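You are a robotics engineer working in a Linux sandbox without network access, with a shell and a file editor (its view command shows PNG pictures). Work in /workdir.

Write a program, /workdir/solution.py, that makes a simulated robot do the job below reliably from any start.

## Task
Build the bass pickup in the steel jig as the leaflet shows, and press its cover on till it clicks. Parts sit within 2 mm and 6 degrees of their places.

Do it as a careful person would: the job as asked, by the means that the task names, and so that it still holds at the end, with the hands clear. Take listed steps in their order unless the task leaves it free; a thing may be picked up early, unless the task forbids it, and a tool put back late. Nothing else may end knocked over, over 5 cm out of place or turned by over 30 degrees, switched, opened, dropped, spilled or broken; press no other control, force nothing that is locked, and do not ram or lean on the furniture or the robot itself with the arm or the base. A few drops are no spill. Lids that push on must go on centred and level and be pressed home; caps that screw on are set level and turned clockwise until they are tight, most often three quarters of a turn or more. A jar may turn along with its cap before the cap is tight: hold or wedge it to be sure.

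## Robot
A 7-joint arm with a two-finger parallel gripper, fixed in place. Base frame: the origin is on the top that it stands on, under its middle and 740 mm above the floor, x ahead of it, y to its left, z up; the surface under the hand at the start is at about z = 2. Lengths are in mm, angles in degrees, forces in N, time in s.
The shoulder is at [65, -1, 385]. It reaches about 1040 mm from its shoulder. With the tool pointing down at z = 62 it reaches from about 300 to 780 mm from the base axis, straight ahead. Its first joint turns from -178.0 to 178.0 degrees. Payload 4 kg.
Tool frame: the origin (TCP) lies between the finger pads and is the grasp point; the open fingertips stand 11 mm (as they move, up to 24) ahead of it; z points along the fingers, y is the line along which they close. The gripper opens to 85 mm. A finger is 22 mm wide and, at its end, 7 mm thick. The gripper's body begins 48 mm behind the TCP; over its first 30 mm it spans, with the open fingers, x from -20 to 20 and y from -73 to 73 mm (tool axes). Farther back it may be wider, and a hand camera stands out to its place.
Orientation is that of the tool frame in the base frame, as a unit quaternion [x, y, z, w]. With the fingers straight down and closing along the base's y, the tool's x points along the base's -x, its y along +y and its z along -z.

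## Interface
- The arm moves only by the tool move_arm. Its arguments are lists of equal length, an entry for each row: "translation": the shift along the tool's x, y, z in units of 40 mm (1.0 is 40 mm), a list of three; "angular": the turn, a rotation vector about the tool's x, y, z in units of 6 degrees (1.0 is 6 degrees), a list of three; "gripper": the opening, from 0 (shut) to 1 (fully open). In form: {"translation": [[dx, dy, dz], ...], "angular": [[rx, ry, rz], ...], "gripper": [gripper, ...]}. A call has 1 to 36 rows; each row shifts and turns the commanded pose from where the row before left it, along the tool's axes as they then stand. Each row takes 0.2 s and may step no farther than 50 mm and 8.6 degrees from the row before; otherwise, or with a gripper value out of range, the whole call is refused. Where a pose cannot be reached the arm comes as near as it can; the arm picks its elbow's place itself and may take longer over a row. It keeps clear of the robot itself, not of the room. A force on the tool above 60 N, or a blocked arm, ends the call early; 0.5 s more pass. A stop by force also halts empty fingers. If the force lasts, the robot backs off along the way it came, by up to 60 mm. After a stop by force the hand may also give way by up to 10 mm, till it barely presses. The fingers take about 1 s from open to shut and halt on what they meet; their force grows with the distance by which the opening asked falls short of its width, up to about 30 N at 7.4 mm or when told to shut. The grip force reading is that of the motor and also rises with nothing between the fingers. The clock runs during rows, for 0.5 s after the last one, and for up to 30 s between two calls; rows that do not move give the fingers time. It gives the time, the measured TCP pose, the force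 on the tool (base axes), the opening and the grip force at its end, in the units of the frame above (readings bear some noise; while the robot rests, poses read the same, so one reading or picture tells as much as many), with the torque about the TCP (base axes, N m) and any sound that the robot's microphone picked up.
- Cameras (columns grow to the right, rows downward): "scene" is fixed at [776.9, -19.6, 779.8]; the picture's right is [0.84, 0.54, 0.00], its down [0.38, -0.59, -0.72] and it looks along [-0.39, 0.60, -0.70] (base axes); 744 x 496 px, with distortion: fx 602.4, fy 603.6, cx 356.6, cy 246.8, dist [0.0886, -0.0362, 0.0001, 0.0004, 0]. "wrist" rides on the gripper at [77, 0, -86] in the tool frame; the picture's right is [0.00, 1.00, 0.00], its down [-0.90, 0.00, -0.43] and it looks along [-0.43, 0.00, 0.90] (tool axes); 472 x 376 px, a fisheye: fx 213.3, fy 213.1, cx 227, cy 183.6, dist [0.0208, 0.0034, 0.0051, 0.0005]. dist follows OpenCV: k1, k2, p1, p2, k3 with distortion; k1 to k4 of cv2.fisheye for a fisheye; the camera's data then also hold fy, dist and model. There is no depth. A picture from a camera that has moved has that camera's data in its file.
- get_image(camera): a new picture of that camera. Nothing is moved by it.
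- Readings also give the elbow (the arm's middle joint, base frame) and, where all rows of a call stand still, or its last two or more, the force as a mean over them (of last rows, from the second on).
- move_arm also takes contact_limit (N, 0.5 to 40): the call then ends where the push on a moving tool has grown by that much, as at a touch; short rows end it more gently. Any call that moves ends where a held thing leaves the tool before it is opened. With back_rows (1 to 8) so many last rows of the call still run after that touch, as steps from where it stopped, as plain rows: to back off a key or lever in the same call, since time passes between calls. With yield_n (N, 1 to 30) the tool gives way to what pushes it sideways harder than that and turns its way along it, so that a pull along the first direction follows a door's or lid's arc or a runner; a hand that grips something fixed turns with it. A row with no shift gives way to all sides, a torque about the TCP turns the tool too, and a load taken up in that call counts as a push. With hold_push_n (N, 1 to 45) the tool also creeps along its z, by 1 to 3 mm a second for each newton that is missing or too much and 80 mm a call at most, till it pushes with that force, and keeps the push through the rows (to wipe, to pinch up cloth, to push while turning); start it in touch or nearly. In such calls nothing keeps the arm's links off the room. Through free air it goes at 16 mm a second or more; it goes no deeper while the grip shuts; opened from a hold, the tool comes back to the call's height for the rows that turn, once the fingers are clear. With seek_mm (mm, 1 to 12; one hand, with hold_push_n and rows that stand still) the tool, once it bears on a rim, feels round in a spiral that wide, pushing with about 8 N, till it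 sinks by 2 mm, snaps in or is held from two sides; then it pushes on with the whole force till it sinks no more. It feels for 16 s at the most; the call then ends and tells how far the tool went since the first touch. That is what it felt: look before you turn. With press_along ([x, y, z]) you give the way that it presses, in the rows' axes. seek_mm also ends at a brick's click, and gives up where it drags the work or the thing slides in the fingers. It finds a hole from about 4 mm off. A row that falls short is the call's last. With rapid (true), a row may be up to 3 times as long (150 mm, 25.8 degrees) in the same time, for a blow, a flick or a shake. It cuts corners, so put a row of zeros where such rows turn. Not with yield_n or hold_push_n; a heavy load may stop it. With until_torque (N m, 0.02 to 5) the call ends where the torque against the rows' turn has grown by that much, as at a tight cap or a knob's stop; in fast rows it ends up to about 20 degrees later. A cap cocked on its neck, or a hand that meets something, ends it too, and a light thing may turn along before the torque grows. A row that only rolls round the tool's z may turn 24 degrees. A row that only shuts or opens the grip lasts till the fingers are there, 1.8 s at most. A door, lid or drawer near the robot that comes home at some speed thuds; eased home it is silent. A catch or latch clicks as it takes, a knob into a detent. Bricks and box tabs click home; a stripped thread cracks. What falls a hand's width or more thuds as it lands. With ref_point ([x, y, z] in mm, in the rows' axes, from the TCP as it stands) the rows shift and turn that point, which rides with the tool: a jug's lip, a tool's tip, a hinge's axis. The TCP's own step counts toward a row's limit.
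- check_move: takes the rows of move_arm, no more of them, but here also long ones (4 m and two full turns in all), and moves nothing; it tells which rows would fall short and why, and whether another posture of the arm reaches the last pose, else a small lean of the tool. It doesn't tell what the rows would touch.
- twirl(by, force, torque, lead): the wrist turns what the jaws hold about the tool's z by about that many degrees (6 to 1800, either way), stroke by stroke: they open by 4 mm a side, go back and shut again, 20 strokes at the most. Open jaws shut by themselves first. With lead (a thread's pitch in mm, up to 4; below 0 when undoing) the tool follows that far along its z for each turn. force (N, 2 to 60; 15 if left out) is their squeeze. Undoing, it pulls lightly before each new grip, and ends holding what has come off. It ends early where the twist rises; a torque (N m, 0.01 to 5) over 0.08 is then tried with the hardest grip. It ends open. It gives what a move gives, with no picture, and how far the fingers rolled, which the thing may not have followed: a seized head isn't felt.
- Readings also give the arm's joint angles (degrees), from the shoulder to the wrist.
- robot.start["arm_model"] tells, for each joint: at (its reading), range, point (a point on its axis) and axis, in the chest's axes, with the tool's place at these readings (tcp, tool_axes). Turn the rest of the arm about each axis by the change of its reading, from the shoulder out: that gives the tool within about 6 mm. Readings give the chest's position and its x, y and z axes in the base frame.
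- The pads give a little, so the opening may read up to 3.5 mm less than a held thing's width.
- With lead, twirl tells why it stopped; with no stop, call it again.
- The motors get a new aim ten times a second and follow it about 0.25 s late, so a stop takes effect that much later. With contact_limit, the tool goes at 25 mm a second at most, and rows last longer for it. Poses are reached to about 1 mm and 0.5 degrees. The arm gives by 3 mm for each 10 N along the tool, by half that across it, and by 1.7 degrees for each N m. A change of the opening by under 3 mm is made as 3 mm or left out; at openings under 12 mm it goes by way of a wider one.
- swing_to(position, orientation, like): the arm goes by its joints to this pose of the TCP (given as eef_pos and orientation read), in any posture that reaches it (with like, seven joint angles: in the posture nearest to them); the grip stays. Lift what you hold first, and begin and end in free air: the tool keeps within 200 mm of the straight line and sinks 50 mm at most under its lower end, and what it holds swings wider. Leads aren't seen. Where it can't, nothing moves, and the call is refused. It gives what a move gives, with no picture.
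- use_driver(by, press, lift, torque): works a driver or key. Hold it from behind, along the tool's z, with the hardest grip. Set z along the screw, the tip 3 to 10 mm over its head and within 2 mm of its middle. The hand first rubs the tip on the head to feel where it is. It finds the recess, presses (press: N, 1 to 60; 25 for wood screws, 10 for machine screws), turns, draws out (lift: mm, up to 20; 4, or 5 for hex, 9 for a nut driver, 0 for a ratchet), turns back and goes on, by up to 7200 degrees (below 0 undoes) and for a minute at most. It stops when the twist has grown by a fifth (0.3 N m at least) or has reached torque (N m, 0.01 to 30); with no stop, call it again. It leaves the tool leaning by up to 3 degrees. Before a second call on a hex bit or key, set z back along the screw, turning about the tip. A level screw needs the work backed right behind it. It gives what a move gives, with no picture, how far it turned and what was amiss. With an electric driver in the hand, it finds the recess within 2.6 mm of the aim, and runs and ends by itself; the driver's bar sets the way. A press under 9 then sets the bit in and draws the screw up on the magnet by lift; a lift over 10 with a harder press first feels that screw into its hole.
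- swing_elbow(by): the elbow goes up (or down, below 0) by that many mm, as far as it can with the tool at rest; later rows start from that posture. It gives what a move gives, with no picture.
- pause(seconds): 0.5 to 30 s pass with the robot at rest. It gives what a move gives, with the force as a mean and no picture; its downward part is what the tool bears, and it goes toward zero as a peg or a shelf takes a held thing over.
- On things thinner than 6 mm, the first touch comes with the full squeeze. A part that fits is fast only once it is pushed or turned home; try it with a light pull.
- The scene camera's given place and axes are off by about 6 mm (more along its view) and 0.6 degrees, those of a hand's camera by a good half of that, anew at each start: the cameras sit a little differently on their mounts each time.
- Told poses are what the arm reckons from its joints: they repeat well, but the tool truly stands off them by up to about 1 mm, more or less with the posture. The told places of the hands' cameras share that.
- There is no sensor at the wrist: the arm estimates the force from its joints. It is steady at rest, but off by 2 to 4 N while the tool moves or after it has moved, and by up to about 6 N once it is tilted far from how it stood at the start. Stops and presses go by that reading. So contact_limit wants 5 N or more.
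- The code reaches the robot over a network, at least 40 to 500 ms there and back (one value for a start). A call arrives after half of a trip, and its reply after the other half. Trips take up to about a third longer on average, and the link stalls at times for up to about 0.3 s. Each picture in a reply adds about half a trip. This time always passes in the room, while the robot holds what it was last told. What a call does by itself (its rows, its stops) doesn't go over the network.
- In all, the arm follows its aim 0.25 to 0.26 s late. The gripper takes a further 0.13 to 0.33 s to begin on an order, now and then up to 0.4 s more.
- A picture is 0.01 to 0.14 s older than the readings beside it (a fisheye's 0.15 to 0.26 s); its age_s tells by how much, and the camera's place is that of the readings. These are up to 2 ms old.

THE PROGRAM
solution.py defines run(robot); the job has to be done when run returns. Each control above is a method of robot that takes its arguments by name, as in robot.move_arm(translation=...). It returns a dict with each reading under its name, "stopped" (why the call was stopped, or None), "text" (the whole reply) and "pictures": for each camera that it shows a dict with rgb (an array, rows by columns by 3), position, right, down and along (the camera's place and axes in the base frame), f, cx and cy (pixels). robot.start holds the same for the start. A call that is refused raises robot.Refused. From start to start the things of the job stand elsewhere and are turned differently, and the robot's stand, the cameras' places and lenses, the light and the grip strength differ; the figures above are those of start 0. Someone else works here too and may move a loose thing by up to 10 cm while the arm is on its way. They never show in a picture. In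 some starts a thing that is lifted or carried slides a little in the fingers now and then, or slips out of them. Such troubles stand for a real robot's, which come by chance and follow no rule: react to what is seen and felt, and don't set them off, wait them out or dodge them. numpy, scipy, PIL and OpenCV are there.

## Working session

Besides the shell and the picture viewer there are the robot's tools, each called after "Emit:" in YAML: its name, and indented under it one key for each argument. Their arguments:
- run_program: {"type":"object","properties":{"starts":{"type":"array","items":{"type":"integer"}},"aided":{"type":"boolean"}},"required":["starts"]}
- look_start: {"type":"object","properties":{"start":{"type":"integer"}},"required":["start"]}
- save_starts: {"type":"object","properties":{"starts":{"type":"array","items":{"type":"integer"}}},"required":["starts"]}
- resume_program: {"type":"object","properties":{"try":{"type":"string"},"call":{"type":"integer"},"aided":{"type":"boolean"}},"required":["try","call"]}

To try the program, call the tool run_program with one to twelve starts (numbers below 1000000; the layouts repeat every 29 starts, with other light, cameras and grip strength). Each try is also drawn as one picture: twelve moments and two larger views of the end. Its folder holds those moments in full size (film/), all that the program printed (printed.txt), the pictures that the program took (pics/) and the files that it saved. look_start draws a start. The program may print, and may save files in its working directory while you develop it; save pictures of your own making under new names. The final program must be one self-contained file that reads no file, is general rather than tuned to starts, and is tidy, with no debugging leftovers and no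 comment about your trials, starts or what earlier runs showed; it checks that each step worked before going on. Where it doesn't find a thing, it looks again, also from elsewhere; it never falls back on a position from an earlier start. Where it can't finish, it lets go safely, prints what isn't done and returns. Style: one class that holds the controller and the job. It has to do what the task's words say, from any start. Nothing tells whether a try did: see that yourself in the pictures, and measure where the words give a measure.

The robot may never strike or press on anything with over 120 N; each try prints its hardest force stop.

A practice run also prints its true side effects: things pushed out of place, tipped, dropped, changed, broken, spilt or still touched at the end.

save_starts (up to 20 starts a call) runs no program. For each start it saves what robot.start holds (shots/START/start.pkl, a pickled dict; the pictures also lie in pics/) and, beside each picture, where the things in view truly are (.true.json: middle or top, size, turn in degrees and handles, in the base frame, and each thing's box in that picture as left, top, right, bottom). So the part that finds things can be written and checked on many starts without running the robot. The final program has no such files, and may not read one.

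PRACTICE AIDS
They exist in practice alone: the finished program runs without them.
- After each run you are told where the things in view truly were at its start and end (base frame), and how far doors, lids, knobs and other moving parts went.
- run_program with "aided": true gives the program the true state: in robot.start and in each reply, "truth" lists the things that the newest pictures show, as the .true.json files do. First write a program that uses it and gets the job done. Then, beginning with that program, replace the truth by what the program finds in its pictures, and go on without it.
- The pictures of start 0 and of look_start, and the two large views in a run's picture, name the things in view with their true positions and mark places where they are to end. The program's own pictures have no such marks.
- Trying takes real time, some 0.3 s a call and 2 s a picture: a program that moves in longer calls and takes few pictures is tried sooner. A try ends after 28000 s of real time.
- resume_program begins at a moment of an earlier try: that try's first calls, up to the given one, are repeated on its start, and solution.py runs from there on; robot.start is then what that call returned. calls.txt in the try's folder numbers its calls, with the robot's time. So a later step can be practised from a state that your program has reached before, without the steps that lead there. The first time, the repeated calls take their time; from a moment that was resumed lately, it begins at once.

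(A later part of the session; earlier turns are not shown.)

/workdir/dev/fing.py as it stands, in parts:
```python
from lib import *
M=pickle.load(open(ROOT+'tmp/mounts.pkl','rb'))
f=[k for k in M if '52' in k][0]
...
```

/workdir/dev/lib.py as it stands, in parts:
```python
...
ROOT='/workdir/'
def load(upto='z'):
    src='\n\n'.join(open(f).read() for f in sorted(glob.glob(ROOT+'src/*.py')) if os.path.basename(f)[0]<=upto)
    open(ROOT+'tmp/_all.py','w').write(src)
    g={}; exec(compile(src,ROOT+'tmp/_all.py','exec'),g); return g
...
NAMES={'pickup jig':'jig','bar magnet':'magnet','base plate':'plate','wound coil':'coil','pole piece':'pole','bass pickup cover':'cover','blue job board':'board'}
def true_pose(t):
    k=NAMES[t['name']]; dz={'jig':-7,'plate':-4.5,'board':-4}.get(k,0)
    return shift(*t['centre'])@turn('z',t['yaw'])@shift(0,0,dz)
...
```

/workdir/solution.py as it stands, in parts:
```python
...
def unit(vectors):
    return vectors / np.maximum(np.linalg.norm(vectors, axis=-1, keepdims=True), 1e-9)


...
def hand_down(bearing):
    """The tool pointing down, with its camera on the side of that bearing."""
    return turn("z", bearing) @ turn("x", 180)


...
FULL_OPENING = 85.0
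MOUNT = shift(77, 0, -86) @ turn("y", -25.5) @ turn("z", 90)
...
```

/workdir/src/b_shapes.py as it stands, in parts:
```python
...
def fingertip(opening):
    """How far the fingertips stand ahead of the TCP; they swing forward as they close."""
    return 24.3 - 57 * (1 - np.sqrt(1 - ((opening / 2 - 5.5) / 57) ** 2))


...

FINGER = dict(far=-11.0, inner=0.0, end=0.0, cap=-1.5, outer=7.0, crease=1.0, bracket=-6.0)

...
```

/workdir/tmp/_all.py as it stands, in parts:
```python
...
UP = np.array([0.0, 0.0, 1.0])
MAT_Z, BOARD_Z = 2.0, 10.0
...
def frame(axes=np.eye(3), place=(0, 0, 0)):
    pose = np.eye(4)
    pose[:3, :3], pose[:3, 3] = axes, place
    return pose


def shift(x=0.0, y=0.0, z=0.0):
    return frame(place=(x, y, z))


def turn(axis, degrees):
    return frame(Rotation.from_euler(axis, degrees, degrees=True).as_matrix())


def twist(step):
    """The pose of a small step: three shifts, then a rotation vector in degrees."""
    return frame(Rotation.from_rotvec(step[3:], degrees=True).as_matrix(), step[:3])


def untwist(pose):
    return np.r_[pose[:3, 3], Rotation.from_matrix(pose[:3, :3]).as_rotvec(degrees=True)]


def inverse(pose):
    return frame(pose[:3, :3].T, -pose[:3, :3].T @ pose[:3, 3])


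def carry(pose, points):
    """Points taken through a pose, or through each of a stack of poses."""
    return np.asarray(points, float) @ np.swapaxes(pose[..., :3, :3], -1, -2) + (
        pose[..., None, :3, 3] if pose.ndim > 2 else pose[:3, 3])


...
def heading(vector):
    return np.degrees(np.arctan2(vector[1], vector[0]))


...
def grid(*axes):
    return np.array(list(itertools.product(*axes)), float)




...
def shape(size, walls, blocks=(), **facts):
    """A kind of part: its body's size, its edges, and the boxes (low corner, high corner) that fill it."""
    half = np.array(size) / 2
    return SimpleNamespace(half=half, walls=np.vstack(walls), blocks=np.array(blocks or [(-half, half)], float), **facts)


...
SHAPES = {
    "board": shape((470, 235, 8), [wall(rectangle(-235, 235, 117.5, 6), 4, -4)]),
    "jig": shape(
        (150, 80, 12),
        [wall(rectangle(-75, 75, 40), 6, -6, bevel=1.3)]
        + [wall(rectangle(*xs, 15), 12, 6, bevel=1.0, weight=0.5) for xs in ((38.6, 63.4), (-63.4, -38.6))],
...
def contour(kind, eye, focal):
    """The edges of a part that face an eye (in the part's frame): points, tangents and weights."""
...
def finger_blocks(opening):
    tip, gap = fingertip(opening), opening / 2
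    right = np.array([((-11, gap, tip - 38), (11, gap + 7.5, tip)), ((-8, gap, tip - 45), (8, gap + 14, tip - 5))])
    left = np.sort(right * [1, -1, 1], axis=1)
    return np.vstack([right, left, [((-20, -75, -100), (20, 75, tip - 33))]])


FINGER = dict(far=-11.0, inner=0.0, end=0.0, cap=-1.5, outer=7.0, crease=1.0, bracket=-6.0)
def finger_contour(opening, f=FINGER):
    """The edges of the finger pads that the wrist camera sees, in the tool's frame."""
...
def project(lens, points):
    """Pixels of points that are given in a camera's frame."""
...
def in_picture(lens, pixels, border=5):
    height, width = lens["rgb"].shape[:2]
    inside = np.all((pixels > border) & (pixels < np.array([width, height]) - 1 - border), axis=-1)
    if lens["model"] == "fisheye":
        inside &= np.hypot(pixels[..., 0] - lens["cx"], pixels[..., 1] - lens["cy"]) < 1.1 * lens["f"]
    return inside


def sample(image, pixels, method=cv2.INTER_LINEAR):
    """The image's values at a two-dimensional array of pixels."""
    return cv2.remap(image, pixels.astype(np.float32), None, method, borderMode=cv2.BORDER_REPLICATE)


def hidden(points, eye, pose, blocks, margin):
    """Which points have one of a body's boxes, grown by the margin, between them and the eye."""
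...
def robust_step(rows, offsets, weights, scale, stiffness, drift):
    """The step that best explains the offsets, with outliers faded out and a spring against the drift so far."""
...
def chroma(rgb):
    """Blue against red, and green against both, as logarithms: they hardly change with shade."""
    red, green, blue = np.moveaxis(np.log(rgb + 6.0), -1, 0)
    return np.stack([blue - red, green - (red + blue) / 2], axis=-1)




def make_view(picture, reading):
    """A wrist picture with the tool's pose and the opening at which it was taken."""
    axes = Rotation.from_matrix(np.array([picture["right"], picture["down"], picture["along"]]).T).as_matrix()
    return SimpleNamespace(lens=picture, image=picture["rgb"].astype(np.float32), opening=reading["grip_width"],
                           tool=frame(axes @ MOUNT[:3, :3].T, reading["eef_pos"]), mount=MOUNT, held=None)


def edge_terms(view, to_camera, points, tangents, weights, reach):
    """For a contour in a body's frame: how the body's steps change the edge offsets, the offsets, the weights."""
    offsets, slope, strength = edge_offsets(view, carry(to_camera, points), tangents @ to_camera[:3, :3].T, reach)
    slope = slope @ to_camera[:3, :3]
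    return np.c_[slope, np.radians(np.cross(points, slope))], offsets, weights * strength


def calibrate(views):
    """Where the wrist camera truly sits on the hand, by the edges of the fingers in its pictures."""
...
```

View /workdir/tmp/a.png

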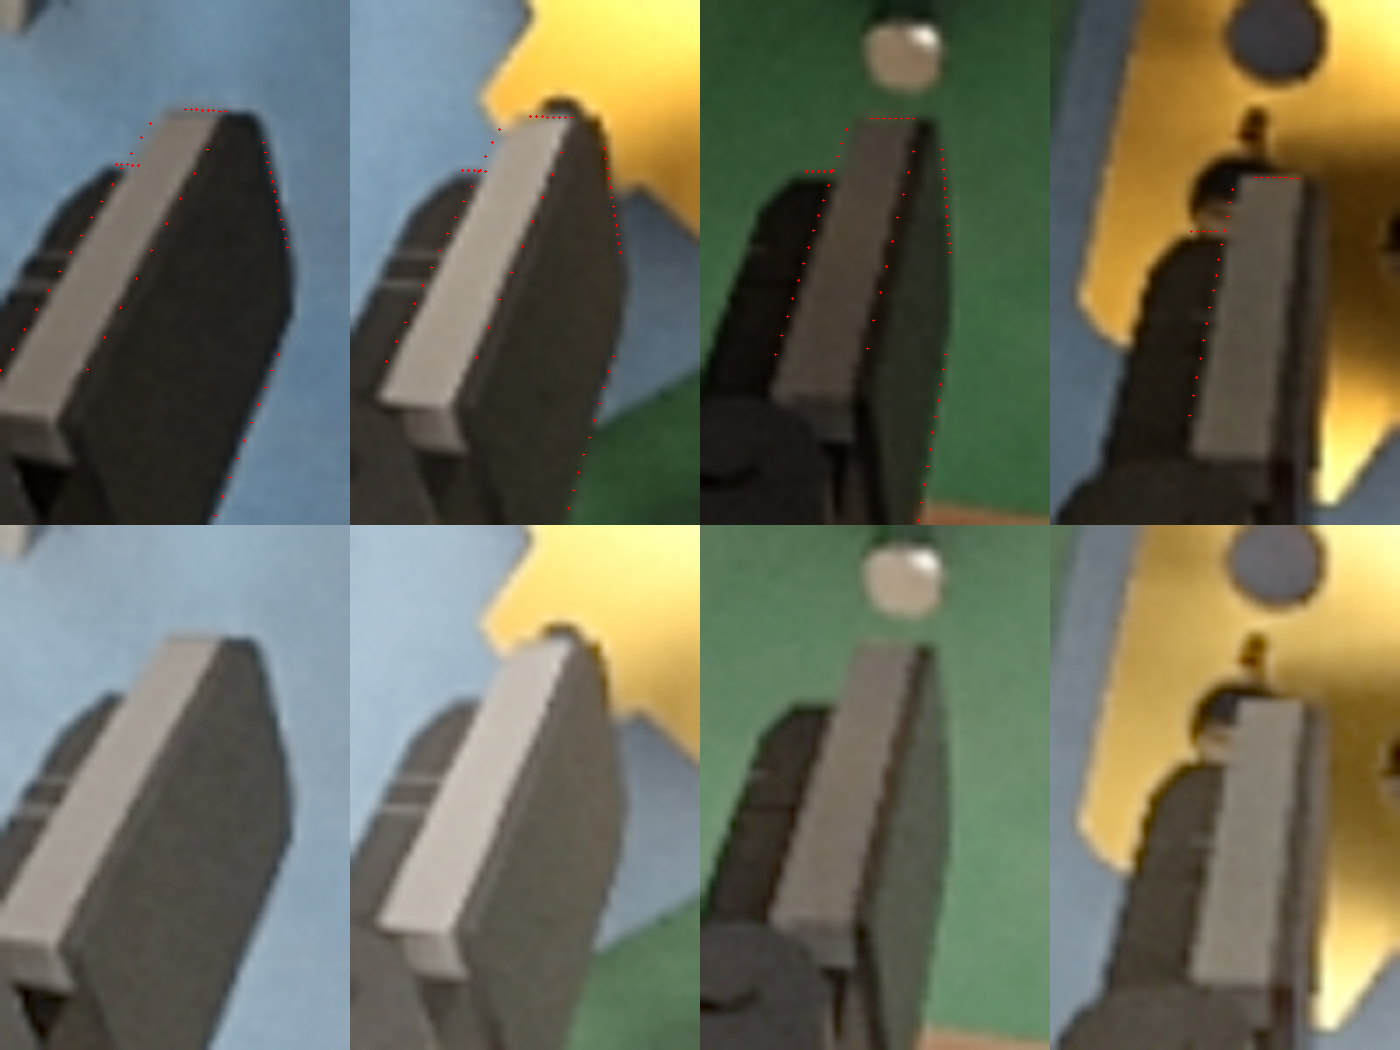

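```bash
cd /workdir/dev && cat > fing2.py <<'E'
from lib import *
np.set_printoptions(precision=2,suppress=True,linewidth=200)
M=pickle.load(open(ROOT+'tmp/mounts.pkl','rb'))
D={f:[make_view(l[1],l[2]) for l in pickle.load(open(f,'rb'))[0]] for f in M}
FINGER.update(outer=6.3,bracket=-6.7)
keys=['inner','end','cap','outer','crease','bracket']
for it in range(4):
    R=[];O=[];W=[];OP=[];S=[]
    for si,(f,vs) in enumerate(D.items()):
        for v in vs:
            p,t,w=finger_contour(v.opening); r,o,w=edge_terms(v,inverse(M[f]),p,t,w,1.5)
            J=np.array([((finger_contour(v.opening,{**FINGER,k:FINGER[k]+1})[0]-p)*r[:,:3]).sum(1) for k in keys]).T
            R.append(J);O.append(o);W.append(w);OP.append(o*0+v.opening);S.append(o*0+si)
    R,O,W,OP,S=map(np.concatenate,(R,O,W,OP,S))
    s=robust_step(R,O,W,.5,np.full(len(keys),.01),np.zeros(len(keys)))
    for k,d in zip(keys,s): FINGER[k]+=d
print({k:round(v,2) for k,v in FINGER.items()})
for j,k in enumerate(keys):
    m=(abs(R[:,j])>.05)&(W>.4); mm=O[m]/R[m,j]
    print(k,'by opening',[(int(a),round(float(np.median(mm[abs(OP[m]-a)<3])),2)) for a in (0,10,25,30,40,50,55,60,85) if (abs(OP[m]-a)<3).any()],'by start',np.array([np.median(mm[S[m]==i]) for i in range(6)]))
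for f,vs in D.items():
    for sub in (vs[:6],vs):
        m=calibrate(sub); e=inverse(M[f])@m
        P=np.array([[0,0,30],[40,0,20],[-40,0,20],[0,40,20],[80,0,150.]])
        print(f[-17:-10],untwist(e),'pt err',(carry(m@inverse(M[f]),P)-P).round(1).tolist())
E
python fing2.py
```

```text
{'far': -11.0, 'inner': np.float64(0.12), 'end': np.float64(0.57), 'cap': np.float64(-1.76), 'outer': np.float64(6.59), 'crease': np.float64(1.42), 'bracket': np.float64(-6.92)}
inner by opening [(25, 0.04), (30, -0.02), (40, -0.05), (50, 0.03), (55, 0.05), (60, -0.09), (85, -0.0)] by start [ 0.13  0.04 -0.03  0.03 -0.15  0.02]
end by opening [(25, -1.12), (30, -0.24), (40, -0.04), (50, -0.24), (55, -0.23), (60, 0.17), (85, 0.02)] by start [-0.37 -0.21  0.08 -0.11  0.52 -0.11]
cap by opening [(0, -0.24), (10, 0.25), (25, -0.17), (30, -0.05), (40, -0.14), (50, 0.08), (55, -0.13), (60, 0.29), (85, 0.06)] by start [ 0.16 -0.3  -0.14 -0.07  0.26 -0.04]
outer by opening [(0, -0.88), (10, 0.05), (25, 0.04), (30, 0.02), (40, -0.04), (50, 0.03), (55, 0.04), (60, -0.02), (85, -0.0)] by start [ 0.14  0.01 -0.02  0.01 -0.1   0.01]
crease by opening [(25, 0.09), (30, 0.01), (40, 0.0), (50, 0.04), (55, 0.01), (60, -0.1), (85, -0.04)] by start [ 0.04  0.07 -0.04 -0.06  0.01  0.13]
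bracket by opening [(0, -0.5), (10, -0.12), (25, -0.36), (30, -0.35), (40, -0.32), (50, -0.25), (55, -0.15), (60, 0.18), (85, 0.33)] by start [ 0.07 -0.26 -0.14 -0.13  0.28  0.02]
start29 [-0.26  0.84  0.23  0.38  0.11  0.08] pt err [[-0.1, -0.0, 0.4], [-0.1, -0.0, 0.1], [-0.1, -0.1, 0.6], [-0.2, -0.0, 0.3], [0.7, 0.3, -0.2]]
start29 [-0.17  0.9   0.12  0.4   0.07  0.08] pt err [[-0.0, -0.0, 0.3], [-0.1, -0.0, -0.0], [-0.1, -0.1, 0.5], [-0.1, -0.0, 0.2], [0.8, 0.2, -0.3]]
start30 [ 0.23  0.42 -0.01  0.27 -0.09 -0.06] pt err [[0.2, 0.0, 0.2], [0.1, 0.0, -0.0], [0.1, 0.1, 0.4], [0.1, 0.1, 0.2], [0.7, -0.2, -0.2]]
start30 [ 0.17  0.39  0.02  0.24 -0.07 -0.08] pt err [[0.1, 0.0, 0.2], [0.1, 0.0, 0.0], [0.1, 0.1, 0.3], [0.1, 0.0, 0.2], [0.6, -0.2, -0.2]]
start44 [ 0.14  0.43 -0.16  0.27 -0.07 -0.01] pt err [[0.2, -0.0, 0.0], [0.2, -0.0, -0.2], [0.2, -0.0, 0.2], [0.2, -0.0, 0.1], [0.8, -0.2, -0.3]]
start44 [ 0.02  0.43 -0.25  0.25 -0.03 -0.04] pt err [[0.2, -0.0, -0.1], [0.2, -0.1, -0.3], [0.2, -0.0, 0.1], [0.2, -0.0, -0.1], [0.7, -0.2, -0.4]]
start50 [-0.14  0.5  -0.17  0.29  0.05 -0.03] pt err [[0.2, -0.0, 0.0], [0.1, -0.1, -0.2], [0.1, 0.0, 0.2], [0.2, -0.0, 0.0], [0.8, -0.0, -0.4]]
start50 [-0.15  0.57 -0.24  0.32  0.06 -0.02] pt err [[0.2, -0.0, -0.0], [0.2, -0.0, -0.2], [0.2, 0.0, 0.2], [0.2, -0.0, -0.0], [0.9, 0.0, -0.5]]
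start52 [-0.08  0.52 -0.63  0.24  0.05  0.01] pt err [[0.3, 0.0, -0.5], [0.2, 0.0, -0.6], [0.2, 0.0, -0.3], [0.2, 0.0, -0.5], [0.8, 0.1, -0.8]]
start52 [-0.07  0.57 -0.68  0.25  0.04  0.  ] pt err [[0.3, 0.0, -0.5], [0.2, 0.0, -0.7], [0.2, 0.0, -0.3], [0.2, 0.0, -0.5], [0.8, 0.1, -0.9]]
start55 [-0.26  0.33  0.07  0.17  0.06  0.12] pt err [[0.0, -0.2, 0.1], [-0.0, -0.1, 0.0], [-0.0, -0.2, 0.3], [-0.1, -0.2, 0.1], [0.4, 0.2, -0.1]]
start55 [-0.23  0.48 -0.01  0.21  0.05  0.15] pt err [[0.0, -0.1, 0.1], [-0.0, -0.1, -0.1], [-0.0, -0.2, 0.2], [-0.1, -0.2, -0.0], [0.4, 0.2, -0.2]]
```

```bash
cd /workdir && python - <<'E'
import re
s=open('src/b_shapes.py').read()
i=s.index('FINGER = dict(')
s=s[:i]+'''def finger_contour(opening):
    """The edges of the finger pads that the wrist camera sees, in the tool's frame."""
    tip, gap = fingertip(opening), opening / 2
    rows = [[10, gap + y, tip - 1.8, 0, 1, 0] for y in np.arange(2, 6, 0.5)]
    rows += [[7.5, gap + y, tip - 7.0, 0, 1, 0] for y in np.arange(8.5, 11, 0.5)]
    if opening > 15:
        rows += [[11, gap + 6.6, tip - z, 0, 0, 1] for z in range(5, 34, 2)]
        rows += [[11, gap + 1.4, tip - z, 0, 0, 1] for z in range(8, 34, 3)]
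        rows += [[-11, gap + 0.1, tip - z, 0, 0, 1] for z in range(7, 30, 2)]
        rows += [[x, gap + 0.1, tip + 0.4, 1, 0, 0] for x in range(-5, 7, 1)]
    rows = np.array(rows, float)
    rows = np.vstack([rows, rows * [1, -1, 1, 1, 1, 1]])
    return rows[:, :3], rows[:, 3:], np.ones(len(rows))
'''
s=s.replace("24.3 - 57 * (1 - np.sqrt(1 - ((opening / 2 - 5.5) / 57) ** 2))","24.1 - 58.5 * (1 - np.sqrt(1 - ((opening / 2 - 5.5) / 58.5) ** 2))")
open('src/b_shapes.py','w').write(s)
E
cd dev && cat > fing3.py <<'E'
from lib import *
np.set_printoptions(precision=2,suppress=True,linewidth=200)
print([round(fingertip(w),2) for w in (0,10,20,32,50,70,85)])
M=pickle.load(open(ROOT+'tmp/mounts.pkl','rb'))
D={f:[make_view(l[1],l[2]) for l in pickle.load(open(f,'rb'))[0]] for f in M}
for f,vs in D.items():
        m=calibrate(vs[:6]); e=inverse(M[f])@m
        P=np.array([[0,0,30],[40,0,20],[-40,0,20],[0,40,20],[80,0,150.]])
        print(f[-17:-10],untwist(e),'pt err',(carry(m@inverse(M[f]),P)-P).round(1).tolist())
E
python fing3.py
```

```text
[np.float64(23.84), np.float64(24.1), np.float64(23.93), np.float64(23.15), np.float64(20.75), np.float64(16.12), np.float64(10.91)]
start29 [-0.29  0.18  0.55  0.04  0.12  0.06] pt err [[-0.3, -0.0, 0.5], [-0.3, -0.0, 0.4], [-0.3, -0.0, 0.5], [-0.3, -0.0, 0.4], [-0.2, 0.3, 0.4]]
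start30 [ 0.2  -0.03  0.24  0.04 -0.08 -0.07] pt err [[-0.0, 0.0, 0.3], [-0.0, 0.0, 0.3], [-0.0, 0.1, 0.3], [0.0, 0.1, 0.3], [0.1, -0.2, 0.2]]
start44 [ 0.14 -0.21  0.15 -0.06 -0.07 -0.01] pt err [[-0.0, -0.0, 0.1], [0.0, -0.0, 0.2], [0.0, -0.0, 0.1], [-0.0, -0.0, 0.2], [-0.1, -0.1, 0.2]]
start50 [-0.15 -0.07  0.12 -0.02  0.05 -0.03] pt err [[-0.0, -0.0, 0.1], [-0.0, -0.1, 0.1], [-0.0, 0.0, 0.1], [0.0, -0.0, 0.1], [-0.1, -0.0, 0.1]]
start52 [-0.08  0.05 -0.4  -0.02  0.04 -0.01] pt err [[0.1, 0.0, -0.4], [0.1, -0.0, -0.4], [0.1, 0.0, -0.4], [0.1, 0.0, -0.4], [0.1, 0.1, -0.4]]
start55 [-0.25 -0.06  0.24 -0.04  0.05  0.13] pt err [[-0.1, -0.2, 0.2], [-0.1, -0.1, 0.2], [-0.1, -0.2, 0.2], [-0.2, -0.2, 0.1], [-0.2, 0.2, 0.2]]
```

```bash
cd /workdir/dev && cat > col.py <<'E'
from lib import *
np.set_printoptions(precision=2,suppress=True,linewidth=200)
def cam(p): return frame(np.array([p['right'],p['down'],p['along']]).T,p['position'])
res={}
for s in range(29):
    st=pickle.load(open(ROOT+f'shots/{s}/start.pkl','rb'))
    import json
    th=json.load(open(sorted(glob.glob(ROOT+f'shots/{s}/**/*scene*.true.json',recursive=True))[0]))
    if s==0: print(type(th), list(th)[:3] if isinstance(th,dict) else th[0], st['pictures']['scene'].keys(), st['pictures']['scene']['model'])
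    things=th if isinstance(th,list) else th['things']
    T={t['name']:t for t in things}
    B=true_pose(T['blue job board'])
    for c in ('scene','wrist'):
        p=st['pictures'][c]; ch=chroma(cv2.GaussianBlur(p['rgb'].astype(np.float32),(0,0),1))
        for name,P in (('board',carry(B,grid(range(-220,221,10),range(-100,101,10),[4]))),('mat',carry(B,grid(range(-220,221,10),[-150,150,200],[-4]))),('jig',carry(true_pose(T['pickup jig']),grid(range(-60,61,10),range(-30,31,10),[6])))):
            px=project(p,carry(inverse(cam(p)),P)); px=px[in_picture(p,px)]
            if len(px)>10: res.setdefault((c,name),[]).append(np.r_[np.median(sample(ch,px[None])[0],0),np.median(sample(p['rgb'],px[None])[0].mean(1))])
for k,v in res.items(): v=np.array(v); print(k,len(v),v.min(0),np.median(v,0),v.max(0))
E
python col.py
```

```text
<class 'dict'> ['time_s', 'things'] dict_keys(['position', 'right', 'down', 'along', 'f', 'cx', 'cy', 'fy', 'dist', 'model', 'age_s', 'rgb']) radialTraceback (most recent call last):
  File "/workdir/dev/col.py", line 12, in <module>
    B=true_pose(T['blue job board'])
                ~^^^^^^^^^^^^^^^^^^
KeyError: 'blue job board'
```

```bash
cd /workdir/dev && cat >> lib.py <<'E'
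import json
def layout(s):
    things=[]
    for f in sorted(glob.glob(ROOT+f'shots/{s%29}/**/*.true.json',recursive=True)):
        for t in json.load(open(f))['things']:
            t={k:v for k,v in t.items() if k in('name','centre','size','yaw','tilt')}
            if t not in things: things.append(t)
    return things
def true_board(things):
    m=[t for t in things if t['name']=='bar magnet'][0]
    return shift(*m['centre'][:2],6)@turn('z',m['yaw'])@shift(165,-70)
E
python - <<'E'
import re
s=open('col.py').read()
s=s.replace("things=th if isinstance(th,list) else th['things']","things=layout(s)").replace("B=true_pose(T['blue job board'])","B=true_board(things)").replace("    if s==0: print","    if 0: print")
open('col.py','w').write(s)
E
python col.py; python - <<'E'
import sys; sys.path.insert(0,'/workdir/dev')
from lib import *
for s in range(29):
    L=layout(s); B=true_board(L); print(s,B[:2,3].round(),round(heading(B[:,0])),len([t for t in L if t['name'] in NAMES]),[t['centre'] for t in L if t['name']=='blue job board'],end=' | ')
E
```

```text
('scene', 'board') 29 [ 0.32  0.01 96.33] [  0.43   0.03 114.33] [  0.54   0.08 149.33]
('scene', 'mat') 29 [ 0.01  0.37 56.67] [ 0.13  0.41 72.67] [ 0.24  0.46 94.67]
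('scene', 'jig') 29 [-0.16 -0.01 93.  ] [ -0.03   0.01 119.67] [  0.1    0.06 208.33]
('wrist', 'board') 29 [  0.08  -0.01 105.67] [  0.36   0.03 129.67] [  0.56   0.06 164.67]
('wrist', 'mat') 29 [-0.02  0.37 61.  ] [ 0.11  0.41 82.67] [  0.3    0.45 113.17]
('wrist', 'jig') 29 [-0.26 -0.03 56.67] [ -0.02   0.01 132.  ] [  0.12   0.04 188.67]
0 [315. 480.] 90 15 [[315.0, 480.0, 10.0]] | 1 [315. 480.] 90 14 [] | 2 [527. 152.] 45 14 [] | 3 [415. 430.] 90 14 [] | 4 [415. 430.] 90 14 [] | 5 [365. 480.] 90 15 [[365.0, 480.0, 10.0]] | 6 [365. 480.] 90 14 [] | 7 [315. 430.] 90 15 [[315.0, 430.0, 10.0]] | 8 [415. 480.] 90 14 [] | 9 [315. 480.] 90 15 [[315.0, 480.0, 10.0]] | 10 [415. 480.] 90 15 [[415.0, 480.0, 10.0]] | 11 [365. 530.] 90 14 [] | 12 [415. 530.] 90 14 [] | 13 [315. 580.] 90 14 [] | 14 [365. 430.] 90 14 [] | 15 [365. 530.] 90 15 [[365.0, 530.0, 10.0]] | 16 [315. 580.] 90 14 [] | 17 [668.  81.] 45 14 [] | 18 [365. 530.] 90 15 [[365.0, 530.0, 10.0]] | 19 [365. 530.] 90 14 [] | 20 [315. 580.] 90 14 [] | 21 [315. 580.] 90 14 [] | 22 [365. 530.] 90 15 [[365.0, 530.0, 10.0]] | 23 [415. 430.] 90 14 [] | 24 [315. 530.] 90 15 [[315.0, 530.0, 10.0]] | 25 [315. 530.] 90 14 [] | 26 [365. 530.] 90 14 [] | 27 [415. 430.] 90 15 [[415.0, 430.0, 10.0]] | 28 [315. 580.] 90 14 [] | 
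```

```bash
cd /workdir && cat >> src/d_fit.py <<'E'


def in_sight(view, points, blockers=()):
    """Which points (base frame) lie in the view with neither the hand nor a blocker (pose, boxes) before them."""
    camera = view.tool @ view.mount
    seen = in_picture(view.lens, project(view.lens, carry(inverse(camera), points)))
    seen[seen] = ~hidden(points[seen], camera[:3, 3], view.tool, finger_blocks(view.opening), 2.0)
    for pose, blocks in blockers:
        seen[seen] = ~hidden(points[seen], camera[:3, 3], pose, blocks, 1.0)
    return seen


def body_terms(members, pose, view, reach, blockers):
    """The edge terms in one view of a rigid group of parts (kind, pose in the group), and its contour's weights."""
    to_camera = inverse(view.tool @ view.mount) @ pose
    pieces = []
    for index, (kind, seat) in enumerate(members):
        points, tangents, weights = contour(kind, inverse(to_camera @ seat)[:3, 3], view.lens["f"])
        above = [(pose @ other_seat, SHAPES[other].blocks) for other, other_seat in members[index + 1:]]
        seen = in_sight(view, carry(pose @ seat, points), [*blockers, *above])
        pieces.append((carry(seat, points[seen]), tangents[seen] @ seat[:3, :3].T, weights[seen]))
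    points, tangents, weights = (np.concatenate(piece) for piece in zip(*pieces))
    return (*edge_terms(view, to_camera, points, tangents, weights, reach), weights) if len(points) > 5 else None


def fit(members, pose, views, spread, reaches=(4, 2.5, 1.5, 1.5), blockers=()):
    """Moves a group of parts till its edges lie on those in the views; `spread` tells how unsure its six freedoms are.

    Gives the pose and the share of its visible edges that the pictures bear out.
    """
    first, score = pose, 0.0
    for reach in reaches:
        terms = [term for view in views if (term := body_terms(members, pose, view, reach, blockers))]
        if not terms:
            return first, 0.0
        rows, offsets, weights, expected = (np.concatenate(term) for term in zip(*terms))
        step = robust_step(rows, offsets, weights, reach / 3, 0.5 / np.square(spread), untwist(inverse(first) @ pose))
        pose = pose @ twist(step)
        score = np.sum(weights * np.exp(-((offsets - rows @ step) / 0.8) ** 2)) / (np.sum(expected) + 3)
    return pose, score


def alone(kind):
    return [(kind, np.eye(4))]
E
cat > src/e_find.py <<'E'
# ---------------------------------------------------------------- finding things

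def ramp(values, low, high):
    return np.clip((values - low) / (high - low), 0, 1).astype(np.float32)


def chart(origin, half_x, half_y, cell):
    """A level raster about a pose; its arrays run along x first, then along y."""
    xs, ys = np.arange(-half_x, half_x + 1, cell), np.arange(-half_y, half_y + 1, cell)
    corner = origin @ shift(xs[0], ys[0])
    points = carry(origin, grid(xs, ys, [0])).reshape(len(xs), len(ys), 3) * [1, 1, 0]
    return SimpleNamespace(corner=corner, cell=cell, points=points)


def best_places(area, evidence, half, count, step=6):
    """The poses of the rectangles that are fullest of the evidence and clearest of it around, with their scores."""
    gap, rim = 1.5 * area.cell, 5 * area.cell
    span = np.arange(-(reach := int((np.hypot(*half[:2]) + rim) / area.cell) + 1), reach + 1) * area.cell
    offsets = grid(span, span, [0]).reshape(len(span), len(span), 3)
    best, angles = np.full(evidence.shape, -1.0), np.zeros(evidence.shape)
    for angle in range(0, 180, step):
        beyond = (np.abs(carry(turn("z", -angle), offsets))[..., :2] - half[:2]).max(axis=-1)
        inside, around = beyond < 0, (beyond > gap) & (beyond < rim)
        score = cv2.filter2D(evidence, -1, (inside / inside.sum() - around / around.sum()).astype(np.float32))
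        angles[score > best], best = angle, np.maximum(best, score)
    places = []
    for _ in range(count):
        i, j = np.unravel_index(best.argmax(), best.shape)
        places.append((area.corner @ shift(i * area.cell, j * area.cell) @ turn("z", angles[i, j]), best[i, j]))
        best[np.linalg.norm(area.points - area.points[i, j], axis=-1) < 1.6 * half[1]] = -1
    return places


def find_board(pictures):
    """The blue board's pose from pictures of any camera, or None if they show too little of it."""
    area = chart(np.eye(4), 1000, 1000, 8)
    blue, shown = np.zeros((2, *area.points.shape[:2]), bool)
    for picture in pictures:
        camera = frame(np.array([picture["right"], picture["down"], picture["along"]]).T, picture["position"])
        pixels = project(picture, carry(inverse(camera), area.points + BOARD_Z * UP))
        colour = sample(cv2.GaussianBlur(picture["rgb"].astype(np.float32), (0, 0), 1.5), pixels)
        tint, seen = chroma(colour), in_picture(picture, pixels)
        blue |= seen & (tint[..., 0] > 0.2) & (np.abs(tint[..., 1]) < 0.2) & (colour[..., 2] > 60)
        shown |= seen
    (pose, score), = best_places(area, np.where(shown, blue, 0.3).astype(np.float32), SHAPES["board"].half, 1, step=3)
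    if pose[:2, 0] @ pose[:2, 3] < 0:
        pose = pose @ turn("z", 180)
    return pose @ shift(z=BOARD_Z - SHAPES["board"].half[2]) if score > 0.4 else None
E
cd dev && cat > tboard.py <<'E'
from lib import *
import time
for s in range(29):
    st=pickle.load(open(ROOT+f'shots/{s}/start.pkl','rb')); t=time.time()
    b=find_board(list(st['pictures'].values())); B=true_board(layout(s))
    print(s,None if b is None else untwist(inverse(B)@b)[[0,1,5]].round(),end=' | ')
print(time.time()-t)
E
python tboard.py
```

```text
0 [-8.  3.  0.] | 1 [16.  3. -3.] | 2 [  0. -12.   0.] | 3 [-6. -1.  0.] | 4 [10. -1.  0.] | 5 [-8.  5.  0.] | 6 [0. 5. 0.] | 7 [ 2. -5.  0.] | 8 [-8. -1.  0.] | 9 [ 0. -5.  0.] | 10 [-8. -1.  0.] | 11 [-2. -3.  0.] | 12 [-2. -9.  0.] | 13 [ 4. 11.  0.] | 14 [-6. -3.  0.] | 15 [-10.   5.   0.] | 16 [-4.  3.  0.] | 17 [-9. -4.  0.] | 18 [-10.   5.   0.] | 19 [-2. 13.  0.] | 20 [-4.  3.  0.] | 21 [-12. -13.   0.] | 22 [-2.  5.  0.] | 23 [ 2. -1.  0.] | 24 [ -2. -13.   0.] | 25 [ 6. -5.  0.] | 26 [-2. -3.  0.] | 27 [10.  7.  0.] | 28 [-4.  3.  0.] | 0.22707104682922363
```

```bash
cd /workdir && df -h . | tail -1 && cat > dev/hook.py <<'E'
import pickle as _pickle, traceback as _tb, time as _time
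class _Tap:
    def __init__(s,robot):
        s._r=robot; s.Refused=robot.Refused; s.start=robot.start; s._f=open('tap.pkl','wb'); s._put('start',{},robot.start)
    def _put(s,name,kw,reply):
        if isinstance(reply,dict):
            reply=dict(reply)
            if reply.get('pictures'): reply['pictures']={k:{**p,'rgb':cv2.imencode('.png',p['rgb'])[1]} for k,p in reply['pictures'].items()}
        _pickle.dump((name,kw,reply),s._f); s._f.flush()
    def __getattr__(s,name):
        def call(**kw):
            try: reply=getattr(s._r,name)(**kw)
            except s.Refused as e: s._put(name,kw,'REFUSED '+str(e)); raise
            s._put(name,kw,reply); return reply
        return call
_run=run
_log=None
def dbg(*a):
    print(*a,file=_log,flush=True)
def run(robot):
    global _log
    _log=open('dbg.txt','w'); np.set_printoptions(precision=2,suppress=True,linewidth=200)
    try: _run(_Tap(robot))
    except Exception: _tb.print_exc(limit=-3)
E
cat > build.py <<'E'
import glob,sys,re
mode=sys.argv[1] if len(sys.argv)>1 else 'dev'
src='\n\n'.join(open(f).read() for f in sorted(glob.glob('/workdir/src/*.py')))
if mode=='final':
    src=''.join(l for l in src.splitlines(True) if not re.match(r'\s*dbg\(',l))
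else:
    for extra in sys.argv[2:]: src+='\n\n'+open(extra).read()
    src+='\n\n'+open('/workdir/dev/hook.py').read()
compile(src,'solution.py','exec')
open('/workdir/solution.py','w').write(src); print(mode,len(src.splitlines()),'lines')
E
cat > src/f_plan.py <<'E'
# ---------------------------------------------------------------- planning

def lean_and_bearing(pose):
    """Splits a tool's orientation into a lean from straight down (a rotation vector) and the camera's bearing."""
    axis = np.cross(-UP, pose[:3, 2])
    lean = unit(axis) * np.degrees(np.arctan2(np.linalg.norm(axis), -pose[2, 2]))
    return lean, heading(Rotation.from_rotvec(-lean, degrees=True).apply(pose[:3, 0]))


def wrap(angle):
    return (angle + 180) % 360 - 180


def line(start, end, step=40.0, angle=7.5):
    """Tool poses in even steps to the end. The camera never swings through the side that faces the robot."""
    (lean0, bearing0), (lean1, bearing1) = lean_and_bearing(start), lean_and_bearing(end)
    out0, out1 = heading(start[:, 3]), heading(end[:, 3])
    swing = wrap(out1 - out0) + wrap(bearing1 - out1) - wrap(bearing0 - out0)
    if abs(wrap(swing)) < 20:
        swing = wrap(swing)
    turning = abs(swing) + np.linalg.norm(lean1 - lean0)
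    count = int(max(np.linalg.norm(end[:3, 3] - start[:3, 3]) / step, turning / angle)) + 1
    return [frame(Rotation.from_rotvec(lean0 + s * (lean1 - lean0), degrees=True).as_matrix(),
                  start[:3, 3] + s * (end[:3, 3] - start[:3, 3])) @ hand_down(bearing0 + s * swing)
            for s in np.arange(1, count + 1) / count]
E
cat > src/j_job.py <<'E'
class PickupBuilder:
    def __init__(self, robot):
        self.robot, self.reading, self.opening, self.mount = robot, robot.start, FULL_OPENING, MOUNT
        model = robot.start["arm_model"]
        points = np.array([*model["point"], model["tcp"]])
        self.shoulder = np.r_[points[0, :2], points[1, 2]] + robot.start["chest position"]
        self.links = np.linalg.norm(np.diff(points[[1, 3, 5, 7]], axis=0), axis=1)

    @property
    def tool(self):
        return frame(Rotation.from_quat(self.reading["orientation"]).as_matrix(), self.reading["eef_pos"])

    def reachable(self, pose):
        return 260 < np.linalg.norm(pose[:3, 3] - self.links[2] * pose[:3, 2] - self.shoulder) < 720

    def move(self, poses, opening=None, **options):
        self.opening = self.opening if opening is None else opening
        rows = np.array([untwist(inverse(a) @ b) for a, b in zip([self.tool, *poses], poses)])
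        self.reading = self.robot.move_arm(translation=(rows[:, :3] / 40).tolist(), angular=(rows[:, 3:] / 6).tolist(), gripper=[self.opening / FULL_OPENING] * len(rows), **options)
        dbg('move', poses[-1][:3, 3], untwist(inverse(poses[-1]) @ self.tool), self.reading['joint angles'], self.reading['clock'], self.reading['grip_width'])

    def look(self):
        return make_view(self.robot.get_image(camera="wrist")["pictures"]["wrist"], self.reading)

    def build(self):
        board = find_board(self.robot.start["pictures"].values())
        for i, (u, v, opening) in enumerate(zip((-190, -110, -30, 50, 130, 210), (-65, 65) * 3, (85, 60, 30, 55, 30, 60))):
            for lean in range(0, 31, 5):
                pose = hand_down(heading(board[:, 0])) @ turn("y", lean)
                pose[:3, 3] = carry(board, [u, v, 254]) - pose[:3, :3] @ MOUNT[:3, 3]
                if self.reachable(pose):
                    break
            path = line(self.tool, pose)
            self.move(path + [pose] * max(1, 7 - len(path)), opening)
            self.look()


def run(robot):
    PickupBuilder(robot).build()
E
python build.py dev
```

```text
/dev/vda        252G  1.7G   80G   2% /
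dev 514 lines
```

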